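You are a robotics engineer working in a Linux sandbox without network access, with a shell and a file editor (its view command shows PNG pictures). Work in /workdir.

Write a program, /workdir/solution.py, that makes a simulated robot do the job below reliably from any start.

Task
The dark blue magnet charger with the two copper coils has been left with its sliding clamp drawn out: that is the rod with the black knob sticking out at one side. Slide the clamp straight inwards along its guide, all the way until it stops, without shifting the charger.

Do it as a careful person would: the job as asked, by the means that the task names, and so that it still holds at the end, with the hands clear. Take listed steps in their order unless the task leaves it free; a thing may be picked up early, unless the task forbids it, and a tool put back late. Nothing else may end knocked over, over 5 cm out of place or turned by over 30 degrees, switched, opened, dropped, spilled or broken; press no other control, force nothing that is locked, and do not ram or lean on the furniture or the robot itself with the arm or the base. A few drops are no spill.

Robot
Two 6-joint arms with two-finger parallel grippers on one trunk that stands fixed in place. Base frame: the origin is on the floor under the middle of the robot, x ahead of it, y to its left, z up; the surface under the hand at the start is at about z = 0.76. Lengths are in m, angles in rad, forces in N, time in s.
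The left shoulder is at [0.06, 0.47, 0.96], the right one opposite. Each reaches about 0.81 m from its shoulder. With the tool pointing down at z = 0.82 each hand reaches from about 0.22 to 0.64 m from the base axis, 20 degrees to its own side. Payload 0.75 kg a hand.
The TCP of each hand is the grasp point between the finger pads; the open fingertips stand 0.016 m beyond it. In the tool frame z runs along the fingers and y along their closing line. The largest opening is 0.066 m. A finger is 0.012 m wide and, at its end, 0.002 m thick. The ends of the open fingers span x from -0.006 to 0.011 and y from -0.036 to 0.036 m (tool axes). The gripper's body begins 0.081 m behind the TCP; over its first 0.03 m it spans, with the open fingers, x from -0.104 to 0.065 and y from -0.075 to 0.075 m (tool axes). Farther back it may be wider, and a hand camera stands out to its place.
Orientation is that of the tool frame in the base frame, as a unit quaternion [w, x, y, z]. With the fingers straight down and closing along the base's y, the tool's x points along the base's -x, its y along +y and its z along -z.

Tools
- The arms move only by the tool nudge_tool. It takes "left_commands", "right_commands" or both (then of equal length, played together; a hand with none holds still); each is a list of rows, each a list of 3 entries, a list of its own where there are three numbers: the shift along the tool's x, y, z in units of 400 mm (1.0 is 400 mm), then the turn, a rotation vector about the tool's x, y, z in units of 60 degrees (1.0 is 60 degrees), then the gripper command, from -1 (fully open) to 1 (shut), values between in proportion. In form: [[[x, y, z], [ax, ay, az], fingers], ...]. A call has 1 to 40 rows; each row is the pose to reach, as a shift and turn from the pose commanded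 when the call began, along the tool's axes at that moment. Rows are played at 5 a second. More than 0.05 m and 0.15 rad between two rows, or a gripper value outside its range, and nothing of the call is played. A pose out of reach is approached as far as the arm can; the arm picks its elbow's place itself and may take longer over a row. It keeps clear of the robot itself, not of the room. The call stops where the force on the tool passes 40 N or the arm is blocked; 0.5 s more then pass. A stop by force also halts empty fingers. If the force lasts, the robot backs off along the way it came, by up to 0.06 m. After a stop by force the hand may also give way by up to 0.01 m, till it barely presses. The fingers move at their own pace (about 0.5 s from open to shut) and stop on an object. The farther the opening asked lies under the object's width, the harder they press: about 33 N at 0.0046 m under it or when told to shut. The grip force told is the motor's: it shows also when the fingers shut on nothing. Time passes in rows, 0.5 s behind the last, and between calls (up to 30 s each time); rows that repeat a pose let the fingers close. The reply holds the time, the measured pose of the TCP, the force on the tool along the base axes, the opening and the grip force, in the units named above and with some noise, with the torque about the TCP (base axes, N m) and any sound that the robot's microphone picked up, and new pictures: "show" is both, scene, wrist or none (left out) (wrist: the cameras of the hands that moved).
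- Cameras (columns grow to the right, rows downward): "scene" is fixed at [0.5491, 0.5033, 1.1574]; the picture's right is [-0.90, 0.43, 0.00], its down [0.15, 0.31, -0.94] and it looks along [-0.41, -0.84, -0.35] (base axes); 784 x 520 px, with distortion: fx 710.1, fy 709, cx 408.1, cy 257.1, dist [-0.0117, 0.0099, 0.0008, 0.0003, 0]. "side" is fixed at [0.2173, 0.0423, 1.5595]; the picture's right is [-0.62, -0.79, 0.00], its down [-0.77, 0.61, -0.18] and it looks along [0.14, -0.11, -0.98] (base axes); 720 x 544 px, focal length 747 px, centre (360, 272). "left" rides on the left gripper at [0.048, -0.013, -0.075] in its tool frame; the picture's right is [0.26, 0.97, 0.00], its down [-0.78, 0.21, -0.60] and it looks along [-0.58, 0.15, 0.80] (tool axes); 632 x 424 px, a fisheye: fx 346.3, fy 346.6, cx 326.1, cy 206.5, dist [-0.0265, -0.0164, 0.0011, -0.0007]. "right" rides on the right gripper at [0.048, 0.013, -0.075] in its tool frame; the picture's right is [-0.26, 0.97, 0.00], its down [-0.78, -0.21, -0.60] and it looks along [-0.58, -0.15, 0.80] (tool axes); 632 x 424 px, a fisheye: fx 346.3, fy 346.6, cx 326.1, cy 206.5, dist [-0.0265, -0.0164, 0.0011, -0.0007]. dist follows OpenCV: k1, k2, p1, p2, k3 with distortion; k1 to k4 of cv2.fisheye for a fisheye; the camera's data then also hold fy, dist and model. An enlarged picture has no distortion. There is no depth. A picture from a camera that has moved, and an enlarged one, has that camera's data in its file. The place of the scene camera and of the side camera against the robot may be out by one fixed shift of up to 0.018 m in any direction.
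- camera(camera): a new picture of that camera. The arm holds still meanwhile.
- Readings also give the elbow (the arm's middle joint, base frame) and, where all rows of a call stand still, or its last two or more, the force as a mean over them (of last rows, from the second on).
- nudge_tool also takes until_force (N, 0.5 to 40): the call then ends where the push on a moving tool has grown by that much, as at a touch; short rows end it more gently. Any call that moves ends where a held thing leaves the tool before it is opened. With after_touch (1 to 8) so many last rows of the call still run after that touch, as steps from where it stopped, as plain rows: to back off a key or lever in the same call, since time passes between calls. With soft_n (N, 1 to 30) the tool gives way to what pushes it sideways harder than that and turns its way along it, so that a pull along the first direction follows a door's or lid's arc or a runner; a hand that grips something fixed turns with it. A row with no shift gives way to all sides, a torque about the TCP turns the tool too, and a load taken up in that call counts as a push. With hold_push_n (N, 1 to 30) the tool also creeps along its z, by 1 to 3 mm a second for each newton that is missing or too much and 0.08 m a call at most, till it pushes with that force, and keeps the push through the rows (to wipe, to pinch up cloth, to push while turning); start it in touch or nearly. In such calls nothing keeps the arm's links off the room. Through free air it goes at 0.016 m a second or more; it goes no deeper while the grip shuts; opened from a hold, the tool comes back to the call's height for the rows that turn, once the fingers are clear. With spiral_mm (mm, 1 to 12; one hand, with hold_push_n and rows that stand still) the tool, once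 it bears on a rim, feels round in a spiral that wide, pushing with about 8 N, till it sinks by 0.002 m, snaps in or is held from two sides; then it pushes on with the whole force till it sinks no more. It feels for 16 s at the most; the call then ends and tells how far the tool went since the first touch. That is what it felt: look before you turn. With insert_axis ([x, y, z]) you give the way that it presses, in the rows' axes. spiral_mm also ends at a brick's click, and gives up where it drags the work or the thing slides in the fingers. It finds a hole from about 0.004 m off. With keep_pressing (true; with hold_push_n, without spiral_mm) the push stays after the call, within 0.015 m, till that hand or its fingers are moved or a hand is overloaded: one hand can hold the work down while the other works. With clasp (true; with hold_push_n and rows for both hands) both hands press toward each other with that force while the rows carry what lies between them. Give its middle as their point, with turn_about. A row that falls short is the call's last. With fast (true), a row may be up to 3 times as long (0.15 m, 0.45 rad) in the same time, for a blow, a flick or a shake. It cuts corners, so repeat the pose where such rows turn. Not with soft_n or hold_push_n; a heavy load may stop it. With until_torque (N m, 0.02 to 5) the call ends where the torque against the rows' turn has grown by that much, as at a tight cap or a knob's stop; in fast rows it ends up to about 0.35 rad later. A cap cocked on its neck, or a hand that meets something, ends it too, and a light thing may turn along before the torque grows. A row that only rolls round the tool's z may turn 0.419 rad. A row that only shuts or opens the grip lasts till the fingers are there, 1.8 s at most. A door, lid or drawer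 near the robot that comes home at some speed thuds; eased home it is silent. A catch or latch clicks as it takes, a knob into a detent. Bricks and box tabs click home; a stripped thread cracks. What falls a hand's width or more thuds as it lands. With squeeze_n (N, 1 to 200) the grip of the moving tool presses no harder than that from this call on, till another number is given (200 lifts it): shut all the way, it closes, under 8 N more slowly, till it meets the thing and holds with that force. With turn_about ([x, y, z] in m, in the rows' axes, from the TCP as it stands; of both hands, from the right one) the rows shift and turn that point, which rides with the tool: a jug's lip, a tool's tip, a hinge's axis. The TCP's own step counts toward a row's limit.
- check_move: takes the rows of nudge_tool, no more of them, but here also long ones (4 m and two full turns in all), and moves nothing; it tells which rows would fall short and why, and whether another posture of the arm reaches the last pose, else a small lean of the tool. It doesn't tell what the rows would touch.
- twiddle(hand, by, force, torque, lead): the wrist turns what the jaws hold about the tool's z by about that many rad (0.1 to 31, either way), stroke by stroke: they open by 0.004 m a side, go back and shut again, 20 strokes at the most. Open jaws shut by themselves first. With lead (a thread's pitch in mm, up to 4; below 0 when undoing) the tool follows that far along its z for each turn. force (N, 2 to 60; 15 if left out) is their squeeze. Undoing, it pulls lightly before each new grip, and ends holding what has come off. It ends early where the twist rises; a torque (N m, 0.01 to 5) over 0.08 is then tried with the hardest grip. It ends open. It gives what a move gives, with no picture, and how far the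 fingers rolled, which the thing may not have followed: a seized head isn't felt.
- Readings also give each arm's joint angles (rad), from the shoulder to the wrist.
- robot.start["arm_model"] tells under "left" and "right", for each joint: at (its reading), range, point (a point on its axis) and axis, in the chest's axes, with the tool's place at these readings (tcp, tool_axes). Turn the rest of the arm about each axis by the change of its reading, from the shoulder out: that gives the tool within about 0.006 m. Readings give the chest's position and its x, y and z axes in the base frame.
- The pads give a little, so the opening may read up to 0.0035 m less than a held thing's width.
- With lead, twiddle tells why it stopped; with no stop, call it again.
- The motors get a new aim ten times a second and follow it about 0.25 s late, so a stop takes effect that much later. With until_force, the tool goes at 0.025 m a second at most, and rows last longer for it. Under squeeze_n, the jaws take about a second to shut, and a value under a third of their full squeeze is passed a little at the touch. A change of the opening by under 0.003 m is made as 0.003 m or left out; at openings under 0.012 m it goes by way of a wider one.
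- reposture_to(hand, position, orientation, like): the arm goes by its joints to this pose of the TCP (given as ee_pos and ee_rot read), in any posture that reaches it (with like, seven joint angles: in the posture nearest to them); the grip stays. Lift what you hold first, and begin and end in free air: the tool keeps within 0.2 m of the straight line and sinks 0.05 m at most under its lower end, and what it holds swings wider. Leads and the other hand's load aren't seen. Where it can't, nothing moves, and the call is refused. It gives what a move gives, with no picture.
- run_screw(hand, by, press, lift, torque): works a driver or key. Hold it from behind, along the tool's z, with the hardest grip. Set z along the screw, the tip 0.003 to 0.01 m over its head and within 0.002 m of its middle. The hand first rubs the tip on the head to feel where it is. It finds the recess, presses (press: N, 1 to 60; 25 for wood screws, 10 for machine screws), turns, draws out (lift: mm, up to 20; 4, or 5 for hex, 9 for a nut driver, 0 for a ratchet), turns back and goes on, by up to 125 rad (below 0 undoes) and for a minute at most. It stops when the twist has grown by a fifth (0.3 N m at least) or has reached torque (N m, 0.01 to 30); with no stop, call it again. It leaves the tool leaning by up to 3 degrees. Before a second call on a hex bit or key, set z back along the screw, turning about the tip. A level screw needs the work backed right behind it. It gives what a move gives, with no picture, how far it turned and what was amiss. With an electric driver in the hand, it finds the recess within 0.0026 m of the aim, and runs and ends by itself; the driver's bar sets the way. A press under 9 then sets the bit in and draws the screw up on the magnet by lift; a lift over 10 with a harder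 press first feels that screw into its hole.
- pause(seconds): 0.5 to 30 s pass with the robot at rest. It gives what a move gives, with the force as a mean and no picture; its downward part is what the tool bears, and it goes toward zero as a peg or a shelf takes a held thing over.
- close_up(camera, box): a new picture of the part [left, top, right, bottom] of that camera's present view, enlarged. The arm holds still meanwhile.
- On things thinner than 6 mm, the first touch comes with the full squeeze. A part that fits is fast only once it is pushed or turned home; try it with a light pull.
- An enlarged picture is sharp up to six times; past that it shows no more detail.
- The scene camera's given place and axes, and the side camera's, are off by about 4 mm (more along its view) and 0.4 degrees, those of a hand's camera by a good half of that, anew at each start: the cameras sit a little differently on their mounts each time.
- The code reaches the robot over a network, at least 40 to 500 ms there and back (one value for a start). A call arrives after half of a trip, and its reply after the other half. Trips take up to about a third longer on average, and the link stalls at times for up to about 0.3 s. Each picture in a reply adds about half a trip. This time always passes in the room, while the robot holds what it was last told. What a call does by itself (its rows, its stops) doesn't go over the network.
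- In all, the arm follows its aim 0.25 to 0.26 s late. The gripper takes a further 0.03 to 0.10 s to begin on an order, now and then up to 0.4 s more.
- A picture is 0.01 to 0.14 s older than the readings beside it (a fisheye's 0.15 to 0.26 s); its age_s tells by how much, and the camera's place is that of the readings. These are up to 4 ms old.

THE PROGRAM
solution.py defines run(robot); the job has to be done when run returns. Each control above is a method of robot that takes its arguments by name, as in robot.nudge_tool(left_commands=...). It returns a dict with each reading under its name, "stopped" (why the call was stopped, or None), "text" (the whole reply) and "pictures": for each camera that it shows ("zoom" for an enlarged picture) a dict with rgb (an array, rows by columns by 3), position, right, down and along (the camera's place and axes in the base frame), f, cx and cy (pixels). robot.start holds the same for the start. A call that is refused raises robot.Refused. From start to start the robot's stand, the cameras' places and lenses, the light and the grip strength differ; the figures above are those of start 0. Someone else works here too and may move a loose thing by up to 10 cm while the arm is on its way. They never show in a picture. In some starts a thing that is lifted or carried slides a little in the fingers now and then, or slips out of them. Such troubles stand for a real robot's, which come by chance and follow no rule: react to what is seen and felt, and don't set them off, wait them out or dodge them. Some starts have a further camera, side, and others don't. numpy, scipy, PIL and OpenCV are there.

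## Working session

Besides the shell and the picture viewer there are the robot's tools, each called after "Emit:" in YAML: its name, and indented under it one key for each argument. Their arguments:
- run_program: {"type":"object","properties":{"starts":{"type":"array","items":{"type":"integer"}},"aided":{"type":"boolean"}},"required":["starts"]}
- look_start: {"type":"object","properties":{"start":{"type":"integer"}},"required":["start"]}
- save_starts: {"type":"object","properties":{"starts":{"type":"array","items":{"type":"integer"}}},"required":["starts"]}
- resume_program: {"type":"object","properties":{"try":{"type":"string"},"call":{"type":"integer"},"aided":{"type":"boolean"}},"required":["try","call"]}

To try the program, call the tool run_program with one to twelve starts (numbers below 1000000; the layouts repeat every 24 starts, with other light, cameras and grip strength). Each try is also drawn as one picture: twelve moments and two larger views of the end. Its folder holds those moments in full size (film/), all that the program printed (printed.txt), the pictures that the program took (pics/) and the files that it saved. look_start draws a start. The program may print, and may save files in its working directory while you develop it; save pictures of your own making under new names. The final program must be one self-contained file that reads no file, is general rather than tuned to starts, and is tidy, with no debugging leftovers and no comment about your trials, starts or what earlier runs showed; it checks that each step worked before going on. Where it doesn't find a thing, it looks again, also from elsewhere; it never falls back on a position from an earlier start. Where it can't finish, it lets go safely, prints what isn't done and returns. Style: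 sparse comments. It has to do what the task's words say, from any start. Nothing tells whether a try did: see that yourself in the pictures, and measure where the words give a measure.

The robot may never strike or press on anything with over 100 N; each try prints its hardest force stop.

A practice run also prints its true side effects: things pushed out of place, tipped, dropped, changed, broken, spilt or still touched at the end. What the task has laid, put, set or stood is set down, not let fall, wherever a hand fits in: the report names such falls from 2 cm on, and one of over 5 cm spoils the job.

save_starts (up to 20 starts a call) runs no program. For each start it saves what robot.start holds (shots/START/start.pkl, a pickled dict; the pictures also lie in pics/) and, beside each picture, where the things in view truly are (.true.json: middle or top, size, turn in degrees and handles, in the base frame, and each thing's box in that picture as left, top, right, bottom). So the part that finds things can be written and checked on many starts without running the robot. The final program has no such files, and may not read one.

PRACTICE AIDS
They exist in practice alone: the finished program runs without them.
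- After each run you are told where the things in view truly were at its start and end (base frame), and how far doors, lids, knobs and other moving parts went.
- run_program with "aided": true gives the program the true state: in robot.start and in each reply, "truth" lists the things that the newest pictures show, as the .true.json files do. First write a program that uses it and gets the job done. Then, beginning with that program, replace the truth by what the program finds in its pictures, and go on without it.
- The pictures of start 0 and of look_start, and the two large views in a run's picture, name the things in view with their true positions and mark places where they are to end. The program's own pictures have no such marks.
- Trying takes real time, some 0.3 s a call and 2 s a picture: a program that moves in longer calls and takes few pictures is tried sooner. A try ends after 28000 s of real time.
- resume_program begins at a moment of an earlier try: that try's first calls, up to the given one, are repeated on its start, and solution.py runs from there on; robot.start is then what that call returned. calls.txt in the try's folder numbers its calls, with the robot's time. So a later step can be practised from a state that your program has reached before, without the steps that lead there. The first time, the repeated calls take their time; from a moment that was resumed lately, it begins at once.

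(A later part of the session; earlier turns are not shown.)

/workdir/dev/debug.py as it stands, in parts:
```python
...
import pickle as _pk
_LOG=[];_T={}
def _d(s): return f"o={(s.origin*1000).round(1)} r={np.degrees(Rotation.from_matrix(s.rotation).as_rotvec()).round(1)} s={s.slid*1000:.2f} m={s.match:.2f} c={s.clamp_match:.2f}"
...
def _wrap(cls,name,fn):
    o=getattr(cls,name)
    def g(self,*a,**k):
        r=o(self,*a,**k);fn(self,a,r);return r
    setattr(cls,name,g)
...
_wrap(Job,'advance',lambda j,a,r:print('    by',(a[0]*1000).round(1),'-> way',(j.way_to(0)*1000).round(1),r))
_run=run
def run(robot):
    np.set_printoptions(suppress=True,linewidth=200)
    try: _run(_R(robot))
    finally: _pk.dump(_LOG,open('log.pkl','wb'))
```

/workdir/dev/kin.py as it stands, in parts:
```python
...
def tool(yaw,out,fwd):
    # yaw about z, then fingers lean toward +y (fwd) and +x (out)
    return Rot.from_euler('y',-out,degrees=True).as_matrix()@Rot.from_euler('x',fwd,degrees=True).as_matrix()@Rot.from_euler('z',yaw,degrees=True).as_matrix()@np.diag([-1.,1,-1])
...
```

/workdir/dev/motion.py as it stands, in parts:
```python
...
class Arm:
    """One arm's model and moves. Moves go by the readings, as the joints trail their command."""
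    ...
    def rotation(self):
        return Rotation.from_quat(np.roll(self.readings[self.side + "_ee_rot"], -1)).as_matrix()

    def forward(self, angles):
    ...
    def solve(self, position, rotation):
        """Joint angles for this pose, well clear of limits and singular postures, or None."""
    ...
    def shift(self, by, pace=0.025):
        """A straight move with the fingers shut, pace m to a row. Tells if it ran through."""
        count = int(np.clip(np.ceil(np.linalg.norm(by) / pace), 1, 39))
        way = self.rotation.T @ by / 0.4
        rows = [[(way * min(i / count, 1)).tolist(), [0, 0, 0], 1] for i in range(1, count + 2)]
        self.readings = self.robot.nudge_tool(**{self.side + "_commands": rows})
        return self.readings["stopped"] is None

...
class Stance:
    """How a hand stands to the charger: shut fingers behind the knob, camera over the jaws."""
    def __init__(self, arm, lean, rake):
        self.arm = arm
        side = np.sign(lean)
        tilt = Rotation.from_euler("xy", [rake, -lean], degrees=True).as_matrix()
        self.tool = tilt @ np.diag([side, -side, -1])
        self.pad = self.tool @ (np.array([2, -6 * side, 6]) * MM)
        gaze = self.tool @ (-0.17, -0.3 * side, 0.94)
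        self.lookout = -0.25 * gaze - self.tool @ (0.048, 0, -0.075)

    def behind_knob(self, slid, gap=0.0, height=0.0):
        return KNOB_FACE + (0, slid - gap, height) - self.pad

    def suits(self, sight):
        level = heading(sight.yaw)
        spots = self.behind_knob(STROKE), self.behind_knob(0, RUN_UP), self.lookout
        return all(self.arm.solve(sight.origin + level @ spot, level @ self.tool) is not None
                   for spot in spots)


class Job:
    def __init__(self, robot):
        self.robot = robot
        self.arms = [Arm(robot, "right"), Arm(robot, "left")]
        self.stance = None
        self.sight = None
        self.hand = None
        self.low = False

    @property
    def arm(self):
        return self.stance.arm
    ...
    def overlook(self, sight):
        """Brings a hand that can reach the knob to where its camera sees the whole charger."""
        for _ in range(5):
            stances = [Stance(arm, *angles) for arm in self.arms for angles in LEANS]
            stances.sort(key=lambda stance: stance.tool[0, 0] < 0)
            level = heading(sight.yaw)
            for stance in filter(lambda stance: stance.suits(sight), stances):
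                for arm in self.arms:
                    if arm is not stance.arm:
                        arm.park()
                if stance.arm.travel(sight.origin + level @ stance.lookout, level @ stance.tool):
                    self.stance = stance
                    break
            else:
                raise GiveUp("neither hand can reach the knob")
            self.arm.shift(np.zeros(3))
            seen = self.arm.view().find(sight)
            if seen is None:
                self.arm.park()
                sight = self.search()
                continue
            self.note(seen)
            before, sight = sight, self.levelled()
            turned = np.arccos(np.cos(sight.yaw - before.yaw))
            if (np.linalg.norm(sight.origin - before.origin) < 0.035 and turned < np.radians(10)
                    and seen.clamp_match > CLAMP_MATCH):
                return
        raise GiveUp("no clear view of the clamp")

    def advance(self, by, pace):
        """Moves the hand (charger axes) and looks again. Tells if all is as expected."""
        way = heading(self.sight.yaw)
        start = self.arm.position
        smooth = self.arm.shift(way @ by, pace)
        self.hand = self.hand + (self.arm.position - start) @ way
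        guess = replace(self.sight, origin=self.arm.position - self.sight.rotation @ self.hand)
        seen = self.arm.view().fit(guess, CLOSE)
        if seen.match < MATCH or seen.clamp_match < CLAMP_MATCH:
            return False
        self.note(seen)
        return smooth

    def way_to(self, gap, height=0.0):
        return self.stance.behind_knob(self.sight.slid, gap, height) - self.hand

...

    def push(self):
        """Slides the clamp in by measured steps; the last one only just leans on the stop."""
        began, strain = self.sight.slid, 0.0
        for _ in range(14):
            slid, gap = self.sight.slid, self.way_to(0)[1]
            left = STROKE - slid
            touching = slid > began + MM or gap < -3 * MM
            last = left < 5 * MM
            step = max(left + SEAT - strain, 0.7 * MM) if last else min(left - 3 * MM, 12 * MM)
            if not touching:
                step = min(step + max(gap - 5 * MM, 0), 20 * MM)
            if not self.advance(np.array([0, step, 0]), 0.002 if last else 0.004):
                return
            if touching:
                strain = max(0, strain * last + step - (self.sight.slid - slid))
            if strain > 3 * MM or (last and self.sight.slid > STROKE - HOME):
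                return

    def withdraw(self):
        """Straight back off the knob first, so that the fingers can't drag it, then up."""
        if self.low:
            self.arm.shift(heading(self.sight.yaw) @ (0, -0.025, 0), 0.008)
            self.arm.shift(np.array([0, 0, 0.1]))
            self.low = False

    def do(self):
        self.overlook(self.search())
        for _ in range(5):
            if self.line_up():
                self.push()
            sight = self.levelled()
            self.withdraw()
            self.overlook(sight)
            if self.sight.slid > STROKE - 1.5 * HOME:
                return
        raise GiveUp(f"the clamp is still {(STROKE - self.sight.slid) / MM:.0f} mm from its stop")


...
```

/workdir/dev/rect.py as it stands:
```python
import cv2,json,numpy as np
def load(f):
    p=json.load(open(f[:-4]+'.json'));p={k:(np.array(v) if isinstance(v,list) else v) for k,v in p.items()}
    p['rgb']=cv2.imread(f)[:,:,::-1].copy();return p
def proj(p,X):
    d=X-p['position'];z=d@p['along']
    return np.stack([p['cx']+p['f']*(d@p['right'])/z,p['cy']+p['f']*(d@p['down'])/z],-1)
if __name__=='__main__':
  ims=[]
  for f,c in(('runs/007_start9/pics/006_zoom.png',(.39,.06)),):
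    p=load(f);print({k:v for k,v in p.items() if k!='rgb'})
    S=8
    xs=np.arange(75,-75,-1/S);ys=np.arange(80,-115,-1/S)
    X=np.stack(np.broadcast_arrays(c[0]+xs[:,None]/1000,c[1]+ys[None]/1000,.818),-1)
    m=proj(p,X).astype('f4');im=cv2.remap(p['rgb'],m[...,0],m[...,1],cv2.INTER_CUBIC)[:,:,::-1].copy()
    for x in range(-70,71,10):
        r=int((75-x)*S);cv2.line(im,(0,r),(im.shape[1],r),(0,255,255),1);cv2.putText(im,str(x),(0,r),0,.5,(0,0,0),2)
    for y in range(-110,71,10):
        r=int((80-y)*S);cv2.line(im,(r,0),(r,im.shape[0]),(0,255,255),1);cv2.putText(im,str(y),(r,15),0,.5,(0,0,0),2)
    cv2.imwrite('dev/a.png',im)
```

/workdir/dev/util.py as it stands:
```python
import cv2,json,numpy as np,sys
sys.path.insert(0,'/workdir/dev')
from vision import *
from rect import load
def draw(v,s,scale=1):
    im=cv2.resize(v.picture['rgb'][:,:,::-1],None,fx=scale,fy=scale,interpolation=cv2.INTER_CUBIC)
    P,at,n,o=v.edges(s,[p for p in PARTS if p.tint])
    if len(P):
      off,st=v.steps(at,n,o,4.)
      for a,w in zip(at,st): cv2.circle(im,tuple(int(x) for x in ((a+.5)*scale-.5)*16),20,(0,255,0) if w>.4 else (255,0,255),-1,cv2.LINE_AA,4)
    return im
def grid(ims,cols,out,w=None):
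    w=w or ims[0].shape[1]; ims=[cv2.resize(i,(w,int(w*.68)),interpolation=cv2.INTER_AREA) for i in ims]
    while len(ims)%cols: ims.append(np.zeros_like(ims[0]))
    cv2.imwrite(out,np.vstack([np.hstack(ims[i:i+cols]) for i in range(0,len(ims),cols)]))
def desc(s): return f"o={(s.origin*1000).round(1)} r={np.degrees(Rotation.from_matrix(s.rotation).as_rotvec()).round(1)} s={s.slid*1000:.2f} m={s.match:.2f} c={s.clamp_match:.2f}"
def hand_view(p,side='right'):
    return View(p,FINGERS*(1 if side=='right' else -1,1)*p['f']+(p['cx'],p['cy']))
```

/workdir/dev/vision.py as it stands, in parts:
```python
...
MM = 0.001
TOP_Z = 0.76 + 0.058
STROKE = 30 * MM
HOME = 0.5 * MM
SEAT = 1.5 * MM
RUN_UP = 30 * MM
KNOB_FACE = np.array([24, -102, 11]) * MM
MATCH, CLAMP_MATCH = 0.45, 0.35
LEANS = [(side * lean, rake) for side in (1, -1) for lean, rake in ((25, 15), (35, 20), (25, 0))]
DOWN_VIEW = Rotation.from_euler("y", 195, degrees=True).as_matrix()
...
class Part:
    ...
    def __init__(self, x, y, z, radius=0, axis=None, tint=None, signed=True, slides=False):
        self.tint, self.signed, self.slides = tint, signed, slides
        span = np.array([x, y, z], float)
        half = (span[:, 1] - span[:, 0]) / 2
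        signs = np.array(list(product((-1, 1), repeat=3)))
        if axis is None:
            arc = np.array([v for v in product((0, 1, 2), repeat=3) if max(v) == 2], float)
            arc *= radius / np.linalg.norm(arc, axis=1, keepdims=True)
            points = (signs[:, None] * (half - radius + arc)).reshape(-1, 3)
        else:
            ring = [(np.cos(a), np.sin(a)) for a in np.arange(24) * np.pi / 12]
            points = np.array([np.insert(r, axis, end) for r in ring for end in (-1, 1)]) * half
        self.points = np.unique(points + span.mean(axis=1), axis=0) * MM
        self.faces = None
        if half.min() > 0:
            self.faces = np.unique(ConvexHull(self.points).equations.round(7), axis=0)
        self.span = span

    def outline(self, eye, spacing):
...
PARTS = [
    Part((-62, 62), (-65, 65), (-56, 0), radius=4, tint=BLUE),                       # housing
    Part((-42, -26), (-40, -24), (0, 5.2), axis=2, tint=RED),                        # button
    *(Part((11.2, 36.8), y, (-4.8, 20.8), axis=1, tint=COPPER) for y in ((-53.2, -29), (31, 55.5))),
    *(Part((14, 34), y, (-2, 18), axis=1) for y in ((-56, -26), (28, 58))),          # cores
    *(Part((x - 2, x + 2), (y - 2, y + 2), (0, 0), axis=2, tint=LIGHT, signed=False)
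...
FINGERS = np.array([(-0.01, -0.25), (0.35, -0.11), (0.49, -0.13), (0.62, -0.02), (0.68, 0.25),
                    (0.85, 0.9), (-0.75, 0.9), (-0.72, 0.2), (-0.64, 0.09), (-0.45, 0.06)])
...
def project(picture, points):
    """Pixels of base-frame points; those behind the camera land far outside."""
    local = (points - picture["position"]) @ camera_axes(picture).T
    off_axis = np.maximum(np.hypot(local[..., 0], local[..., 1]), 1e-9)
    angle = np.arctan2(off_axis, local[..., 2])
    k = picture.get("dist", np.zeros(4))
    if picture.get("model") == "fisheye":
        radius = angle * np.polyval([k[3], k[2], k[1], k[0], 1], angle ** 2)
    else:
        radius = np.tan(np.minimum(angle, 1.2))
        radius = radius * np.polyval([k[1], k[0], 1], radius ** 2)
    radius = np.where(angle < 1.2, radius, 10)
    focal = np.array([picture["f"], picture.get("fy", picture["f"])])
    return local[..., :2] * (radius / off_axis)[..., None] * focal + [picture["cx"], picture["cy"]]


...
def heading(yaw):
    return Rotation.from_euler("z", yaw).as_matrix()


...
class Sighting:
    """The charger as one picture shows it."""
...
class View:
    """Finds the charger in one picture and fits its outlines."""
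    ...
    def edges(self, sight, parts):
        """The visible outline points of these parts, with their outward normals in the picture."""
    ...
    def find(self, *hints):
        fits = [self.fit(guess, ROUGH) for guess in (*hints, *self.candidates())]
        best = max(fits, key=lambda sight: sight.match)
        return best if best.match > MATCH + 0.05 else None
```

View /workdir/dev/a.png

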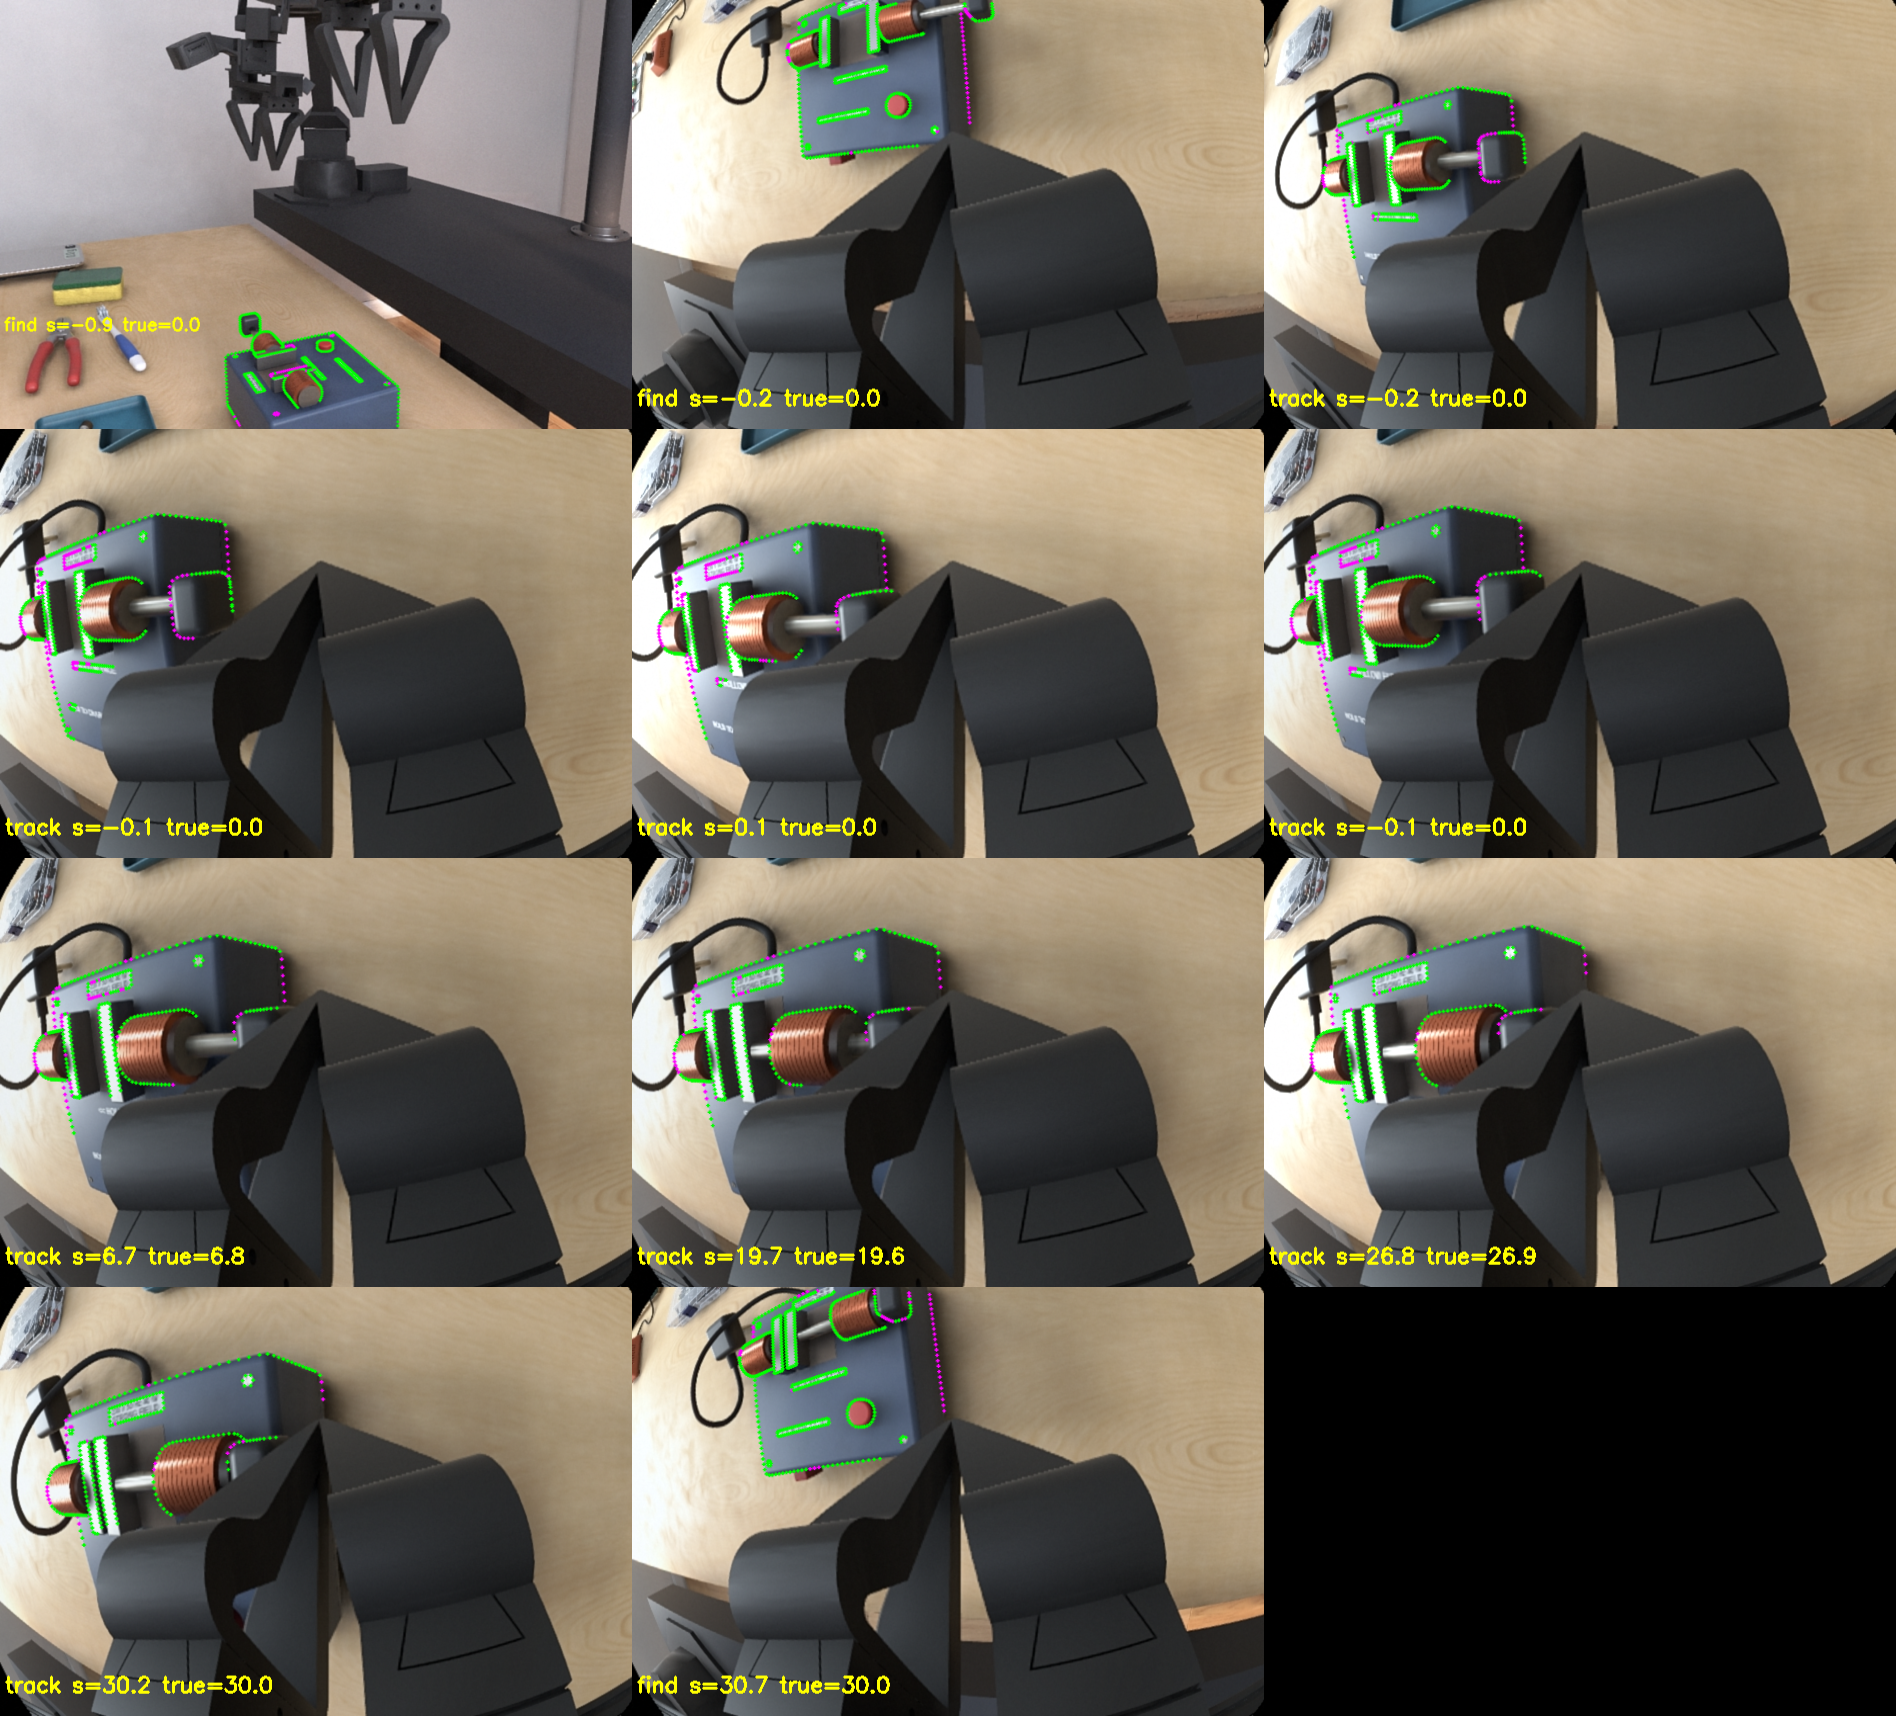

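```bash
cd /workdir; cat > dev/t5.py <<'E'
import pickle,types,numpy as np,json,glob
np.set_printoptions(suppress=True,precision=2,linewidth=200)
exec(open('dev/vision.py').read()+open('dev/motion.py').read())
st=pickle.load(open('shots/1/start.pkl','rb'))
rb=types.SimpleNamespace(start=st)
R=Arm(rb,'right');Lf=Arm(rb,'left')
for q,F in [([1.06,0.94,0.92,-0.31,0.88,-1.97],[-14.6,-28,.7]),([1.03,0.78,1.21,-0.33,0.74,-1.97],[-11.5,-20.7,1.6]),([0.95,0.63,1.5,-0.34,0.58,-2.02],[-10.2,-16.9,2.9])]:
    J=R.forward(np.array(q))[2]; print(J[:3].T@F)
tau=np.array([1.3,2.9,2.9,.2,.2,.2])
for arm in (R,Lf):
  for y in (.06,.11,.16,.21,.26):
    out=[]
    for lean,rake in((25,15),(25,25),(25,35),(15,25),(15,35),(35,25),(35,35),(-25,15),(-25,25),(-25,0)):
        S=Stance(arm,lean,rake); s=Sighting(np.eye(3),np.array([.39,y,TOP_Z]))
        q=arm.solve(s.origin+S.behind_knob(STROKE),S.tool)
        if q is None: out.append('   -      ');continue
        J=arm.forward(q)[2]; qd=np.linalg.solve(J,[0,1,0,0,0,0])
        W=np.linalg.solve(J.T,-tau*np.sign(qd))
        out.append(f"{np.linalg.norm(W[:3]):4.0f}{'*' if S.suits(s) else ' '}{q[2]:4.1f} ")
    print(arm.side,y,*out)
for k in range(40):
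    t=json.load(open(glob.glob(f'shots/{k}/**/*scene.true.json',recursive=True)[0]))
    t=t if isinstance(t,list) else t['things']
    print(k,[x['centre'][1] for x in t if x['name']=='magnet charger'],end=' ')
E
OMP_NUM_THREADS=1 python3 dev/t5.py
```

```text
[-2.1   3.77  8.03  0.25  5.74  0.  ]
[-1.52  2.03  6.5   0.26  4.18  0.  ]
[-1.59  0.88  5.61  0.13  3.34  0.  ]
right 0.06   25* 1.5    23  1.6     -         25* 1.5     -          -          -          -         43* 0.9     -      
right 0.11   30* 1.2    26* 1.4     -         29* 1.3    27  1.4    27  1.5     -          -          -          -      
right 0.16   43* 0.9    33* 1.1    29  1.3    38* 1.0    32* 1.2    32* 1.2     -          -          -          -      
right 0.21    -         57* 0.7    39  1.0     -         48* 0.8    46* 0.9    37  1.1     -          -          -      
right 0.26    -          -          -          -          -          -          -          -          -          -      
left 0.06    -          -          -          -          -          -          -          -          -          -      
left 0.11   40  1.0     -          -          -          -         51  0.8     -          -          -          -      
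left 0.16   29* 1.3    35  1.1    50  0.8    42  0.9     -         32  1.2    42  0.9     -          -         67  0.6 
left 0.21   25* 1.5    28* 1.4    32  1.2    30* 1.2    36  1.1    26* 1.4    30* 1.3    64  0.7     -         39  1.0 
left 0.26   22* 1.7    24* 1.6    26* 1.4    25* 1.5    28* 1.3    23* 1.7    25* 1.5    38  1.0    46  0.8    31* 1.2 
0 [0.06] 1 [0.16] 2 [0.11] 3 [0.06] 4 [0.16] 5 [0.11] 6 [0.06] 7 [0.16] 8 [0.11] 9 [0.06] 10 [0.16] 11 [0.11] 12 [0.16] 13 [0.11] 14 [0.16] 15 [0.11] 16 [0.16] 17 [0.11] 18 [0.11] 19 [0.11] 20 [0.11] 21 [0.11] 22 [0.11] 23 [0.11] 24 [0.06] 25 [0.16] 26 [0.11] 27 [0.06] 28 [] 29 [0.11] 30 [0.06] 31 [0.16] 32 [0.11] 33 [0.06] 34 [0.16] 35 [0.11] 36 [0.16] 37 [0.11] 38 [0.16] 39 [0.11] 
```

```bash
cd /workdir; cat > dev/t6.py <<'E'
import sys,pickle,glob;sys.path.insert(0,'/workdir/dev')
from util import *
np.set_printoptions(suppress=True,precision=1,linewidth=200)
for d in sorted(sum((glob.glob(a) for a in sys.argv[1:]),[])):
    L=pickle.load(open(d+'/log.pkl','rb'));print(d)
    for k,p,g,r,t in L:
        if k=='track':
            g=Sighting(**g);r=Sighting(**r)
            print('  guess err',(r.origin-g.origin)*1000,np.degrees(Rotation.from_matrix(g.rotation.T@r.rotation).as_rotvec()),f"m={r.match:.2f} c={r.clamp_match:.2f}")
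E
OMP_NUM_THREADS=1 python3 dev/t6.py 'runs/008_*'
cat > dev/t7.py <<'E'
import pickle,types,numpy as np,json,glob
np.set_printoptions(suppress=True,precision=2,linewidth=200)
exec(open('dev/vision.py').read()+open('dev/motion.py').read())
L=pickle.load(open('runs/008_start1/log.pkl','rb'))
p=dict(L[1][1]);im=p['rgb'][:,:,::-1].copy()
st=pickle.load(open('shots/1/start.pkl','rb'));R=Arm(types.SimpleNamespace(start=st),'right')
ims=[]
for lean,rake in((25,15),(25,25),(35,25)):
  for gz,d in (((-0.17,-0.3,0.94),.25),((-0.27,-0.36,0.89),.25),((-0.27,-0.4,0.87),.22)):
    S=Stance(R,lean,rake);gaze=S.tool@gz;look=-d*gaze-S.tool@(0.048,0,-0.075)
    p['position']=look+S.tool@(0.048,0.013,-0.075)
    for k,a in(('right',(-.26,.97,0)),('down',(-.78,-.21,-.6)),('along',(-.58,-.15,.8))):p[k]=S.tool@a
    v=View(p,FINGERS*p['f']+(p['cx'],p['cy']));s=Sighting(np.eye(3),np.zeros(3))
    c=(v.free*120).astype(np.uint8)[...,None].repeat(3,2)
    _,at,_,_=v.edges(s,[q for q in PARTS if q.tint])
    for a in at:cv2.circle(c,tuple(int(x) for x in a),1,(0,255,0),-1)
    cv2.putText(c,f"{lean,rake} {(look*1000).round()} n={len(at)}",(5,400),0,.7,(0,255,255),2);ims.append(c)
cv2.imwrite('dev/a.png',cv2.resize(np.vstack([np.hstack(ims[i:i+3]) for i in(0,3,6)]),None,fx=.7,fy=.7,interpolation=cv2.INTER_AREA))
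E
OMP_NUM_THREADS=1 python3 dev/t7.py
```

```text
runs/008_start0
  guess err [1.1 2.6 2.1] [ 0.3  0.  -0.2] m=0.60 c=0.56
  guess err [ 0.7 -1.  -0.2] [ 0.1 -0.1 -0.2] m=0.46 c=0.59
  guess err [ 0.1  0.1 -0.2] [ 0.1 -0.1  0. ] m=0.46 c=0.60
  guess err [-0.5  0.6 -0.5] [ 0.2 -0.   0.1] m=0.52 c=0.61
  guess err [-0.7 -0.2 -0.2] [0.  0.  0.1] m=0.55 c=0.62
  guess err [-0.4 -0.  -0.1] [0. 0. 0.] m=0.63 c=0.64
  guess err [ 0.  -0.   0.2] [ 0. -0.  0.] m=0.64 c=0.64
runs/008_start1
  guess err [4.3 4.1 2.9] [ 0.3 -0.  -0.5] m=0.62 c=0.53
  guess err [ 0.1 -0.5 -0.2] [ 0.1 -0.1 -0.2] m=0.50 c=0.53
  guess err [-1.5  0.8  0.1] [ 0.1 -0.1  0. ] m=0.48 c=0.56
  guess err [-0.2 -0.2 -0.8] [ 0.1 -0.  -0. ] m=0.53 c=0.59
  guess err [-1.   0.6  0.1] [-0.1  0.   0.2] m=0.56 c=0.66
  guess err [-1.4 -0.  -0.2] [ 0.1 -0.1  0.1] m=0.61 c=0.63
  guess err [-0.4  0.2 -0.4] [0.1 0.  0.1] m=0.65 c=0.62
  guess err [0.7 0.8 0.3] [-0.   0.   0.9] m=0.63 c=0.67
runs/008_start2
  guess err [-1.5  1.3 -1.7] [-0.1  0.1  0.1] m=0.69 c=0.57
  guess err [-1.8  1.3 -0.2] [ 0.  -0.   0.2] m=0.51 c=0.59
  guess err [-0.1  0.   0.6] [ 0.  -0.   0.1] m=0.47 c=0.55
  guess err [ 0.   0.3 -0. ] [-0.  0.  0.] m=0.52 c=0.54
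  guess err [ 0.1 -0.2  0.2] [ 0.  -0.  -0.1] m=0.56 c=0.54
  guess err [-0.3 -0.4  0.1] [-0.   0.  -0.1] m=0.62 c=0.54
  guess err [ 0.3 -0.   0.1] [-0.  -0.1 -0. ] m=0.62 c=0.55
```

View /workdir/dev/a.png

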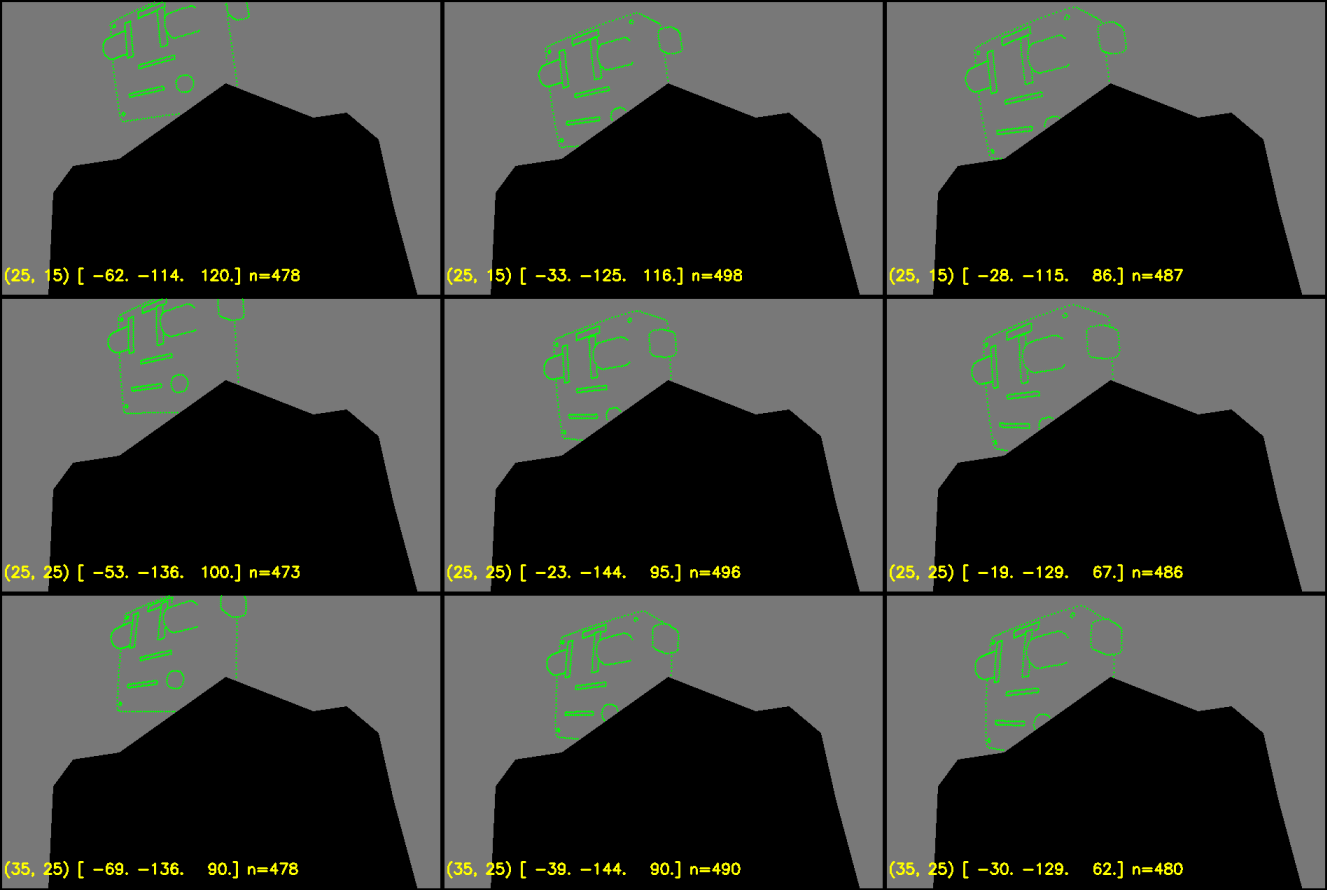

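```bash
cd /workdir; python3 - <<'E'
import re
m=open('dev/motion.py').read()
m=m.replace('''        gaze = self.tool @ (-0.17, -0.3 * side, 0.94)
        self.lookout = -0.25 * gaze - self.tool @ (0.048, 0, -0.075)
''','''        gaze = self.tool @ (-0.24, -0.37 * side, 0.9)
        self.lookout = -0.27 * gaze - self.tool @ (0.048, 0, -0.075)
''')
a=m.index('    def suits(self');b=m.index('class Job')
m=m[:a]+'''    def ease(self, sight):
        """The elbow's least bend on the way, 0 if out of reach; a straight arm pushes roughly."""
        level = heading(sight.yaw)
        spots = self.behind_knob(STROKE), self.behind_knob(0, RUN_UP), self.lookout
        postures = [self.arm.solve(sight.origin + level @ spot, level @ self.tool) for spot in spots]
        return min(0 if angles is None else min(angles[2], EASY_BEND) for angles in postures)


'''+m[b:]
m=m.replace('''            stances = [Stance(arm, *angles) for arm in self.arms for angles in LEANS]
            stances.sort(key=lambda stance: stance.tool[0, 0] < 0)
            level = heading(sight.yaw)
            for stance in filter(lambda stance: stance.suits(sight), stances):
''','''            stances = [Stance(arm, *angles) for angles in LEANS for arm in self.arms]
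            ease = {stance: stance.ease(sight) for stance in stances}
            level = heading(sight.yaw)
            for stance in sorted(filter(ease.get, stances), key=ease.get, reverse=True):
''')
a=m.index('    def push(self');b=m.index('    def do(self')
m=m[:a]+'''    def push(self):
        """Slides the clamp in by shrinking steps; the last one only just leans on the stop."""
        before, lag = self.sight, 0.0
        for _ in range(20):
            left, was = STROKE - self.sight.slid, self.hand[1]
            step = np.clip(min(left / 2 + MM, left + SEAT), SEAT, 10 * MM)
            if not self.advance(np.array([0, step, 0]), 0.003):
                return
            self.shoved = max(self.shoved, (self.sight.origin - before.origin) @ before.rotation[:, 1])
            gain = self.hand[1] - was
            lag = 0.0 if gain > 0.6 * step else lag + step - gain
            slipped = abs(self.way_to(0)[[0, 2]]).max() > 0.01 or self.way_to(0)[1] < -0.008
            if slipped or lag > 2 * MM or (step >= left and self.sight.slid > STROKE - HOME):
                return

    def withdraw(self):
        """Back off the knob first, so that the fingers can't drag it, then up."""
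        if self.low:
            self.arm.shift(heading(self.sight.yaw) @ (0, -0.025, 0.012), 0.008)
            self.arm.shift(np.array([0, 0, 0.1]))
            self.low = False

'''+m[b:]
m=m.replace("self.sight.slid > STROKE - 1.5 * HOME","self.sight.slid > STROKE - 2 * HOME")
m=m.replace("        self.low = False\n\n    @property","        self.low = False\n        self.shoved = 0.0\n\n    @property")
m=m.replace("if seen.match < MATCH or seen","if seen.match < TRACK_MATCH or seen")
open('dev/motion.py','w').write(m)
v=open('dev/vision.py').read()
v=v.replace("HOME = 0.5 * MM\nSEAT = 1.5 * MM","HOME = 0.3 * MM\nSEAT = 0.8 * MM\nEASY_BEND = 1.3")
v=v.replace("MATCH, CLAMP_MATCH = 0.45, 0.35","MATCH, TRACK_MATCH, CLAMP_MATCH = 0.5, 0.38, 0.35")
v=v.replace("best.match > MATCH + 0.05","best.match > MATCH")
v=v.replace("((25, 15), (35, 20), (25, 0))","((25, 15), (25, 25), (35, 25), (25, 0))")
v=v.replace("        self.span = span\n","")
open('dev/vision.py','w').write(v)
d=open('dev/debug.py').read()
d=d.replace("_LOG=[];_T={}","""_LOG=[];_T={};_F=[];_print=print
def print(*a):
    _F.append(' '.join(map(str,a)))
    if str(a[0])[0] in 'DNR': _print(*a)""")
d=d.replace("finally: _pk.dump(_LOG,open('log.pkl','wb'))","finally: _pk.dump(_LOG,open('log.pkl','wb'));open('dbg.txt','w').write('\\n'.join(_F)+'\\n')")
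d=d.replace("_run=run","""_wrap(Job,'overlook',lambda j,a,r:print('  stance',j.arm.side,j.stance.tool[:,2].round(2),'shoved',round(j.shoved*1000,1)))
_run=run""")
open('dev/debug.py','w').write(d)
E
cat > dev/t8.py <<'E'
import pickle,types,numpy as np,time
exec(open('dev/vision.py').read()+open('dev/motion.py').read())
st=pickle.load(open('shots/1/start.pkl','rb'));rb=types.SimpleNamespace(start=st)
arms=[Arm(rb,'right'),Arm(rb,'left')]
for x in(.29,.34,.39,.44,.49):
  for y in (-.04,.01,.06,.11,.16,.21,.26):
    s=Sighting(np.eye(3),np.array([x,y,TOP_Z]));t=time.time()
    o=[(Stance(a,*l).ease(s),a.side[0],l) for l in LEANS for a in arms]
    b=max(o,key=lambda z:z[0]);print(f"{b[0]:.2f}{b[1]}{b[2]}".ljust(16),end='')
  print(round(time.time()-t,1))
E
OMP_NUM_THREADS=1 python3 dev/t8.py; cat dev/vision.py dev/motion.py dev/debug.py > solution.py
```

```text
1.30r(25, 0)    1.30r(25, 15)   1.30r(25, 15)   1.30r(25, 15)   1.30r(25, 25)   1.30l(25, 15)   1.30l(25, 15)   0.4
1.30r(25, 0)    1.30r(25, 15)   1.30r(25, 15)   1.30r(25, 15)   1.30r(35, 25)   1.30l(25, 15)   1.30l(25, 15)   0.4
1.30r(25, 0)    1.30r(25, 15)   1.30r(25, 15)   1.30r(25, 25)   1.25l(25, 0)    1.30l(25, 0)    1.30l(25, 15)   0.6
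1.30r(25, 15)   1.30r(25, 15)   1.30r(25, 15)   1.22r(25, 25)   1.06l(25, 0)    1.30l(25, 0)    1.30l(25, 15)   0.7
1.30r(25, 15)   1.30r(25, 15)   1.24r(25, 25)   0.98r(25, 25)   0.77l(25, 0)    1.11l(25, 0)    1.30l(25, 0)    0.8
```

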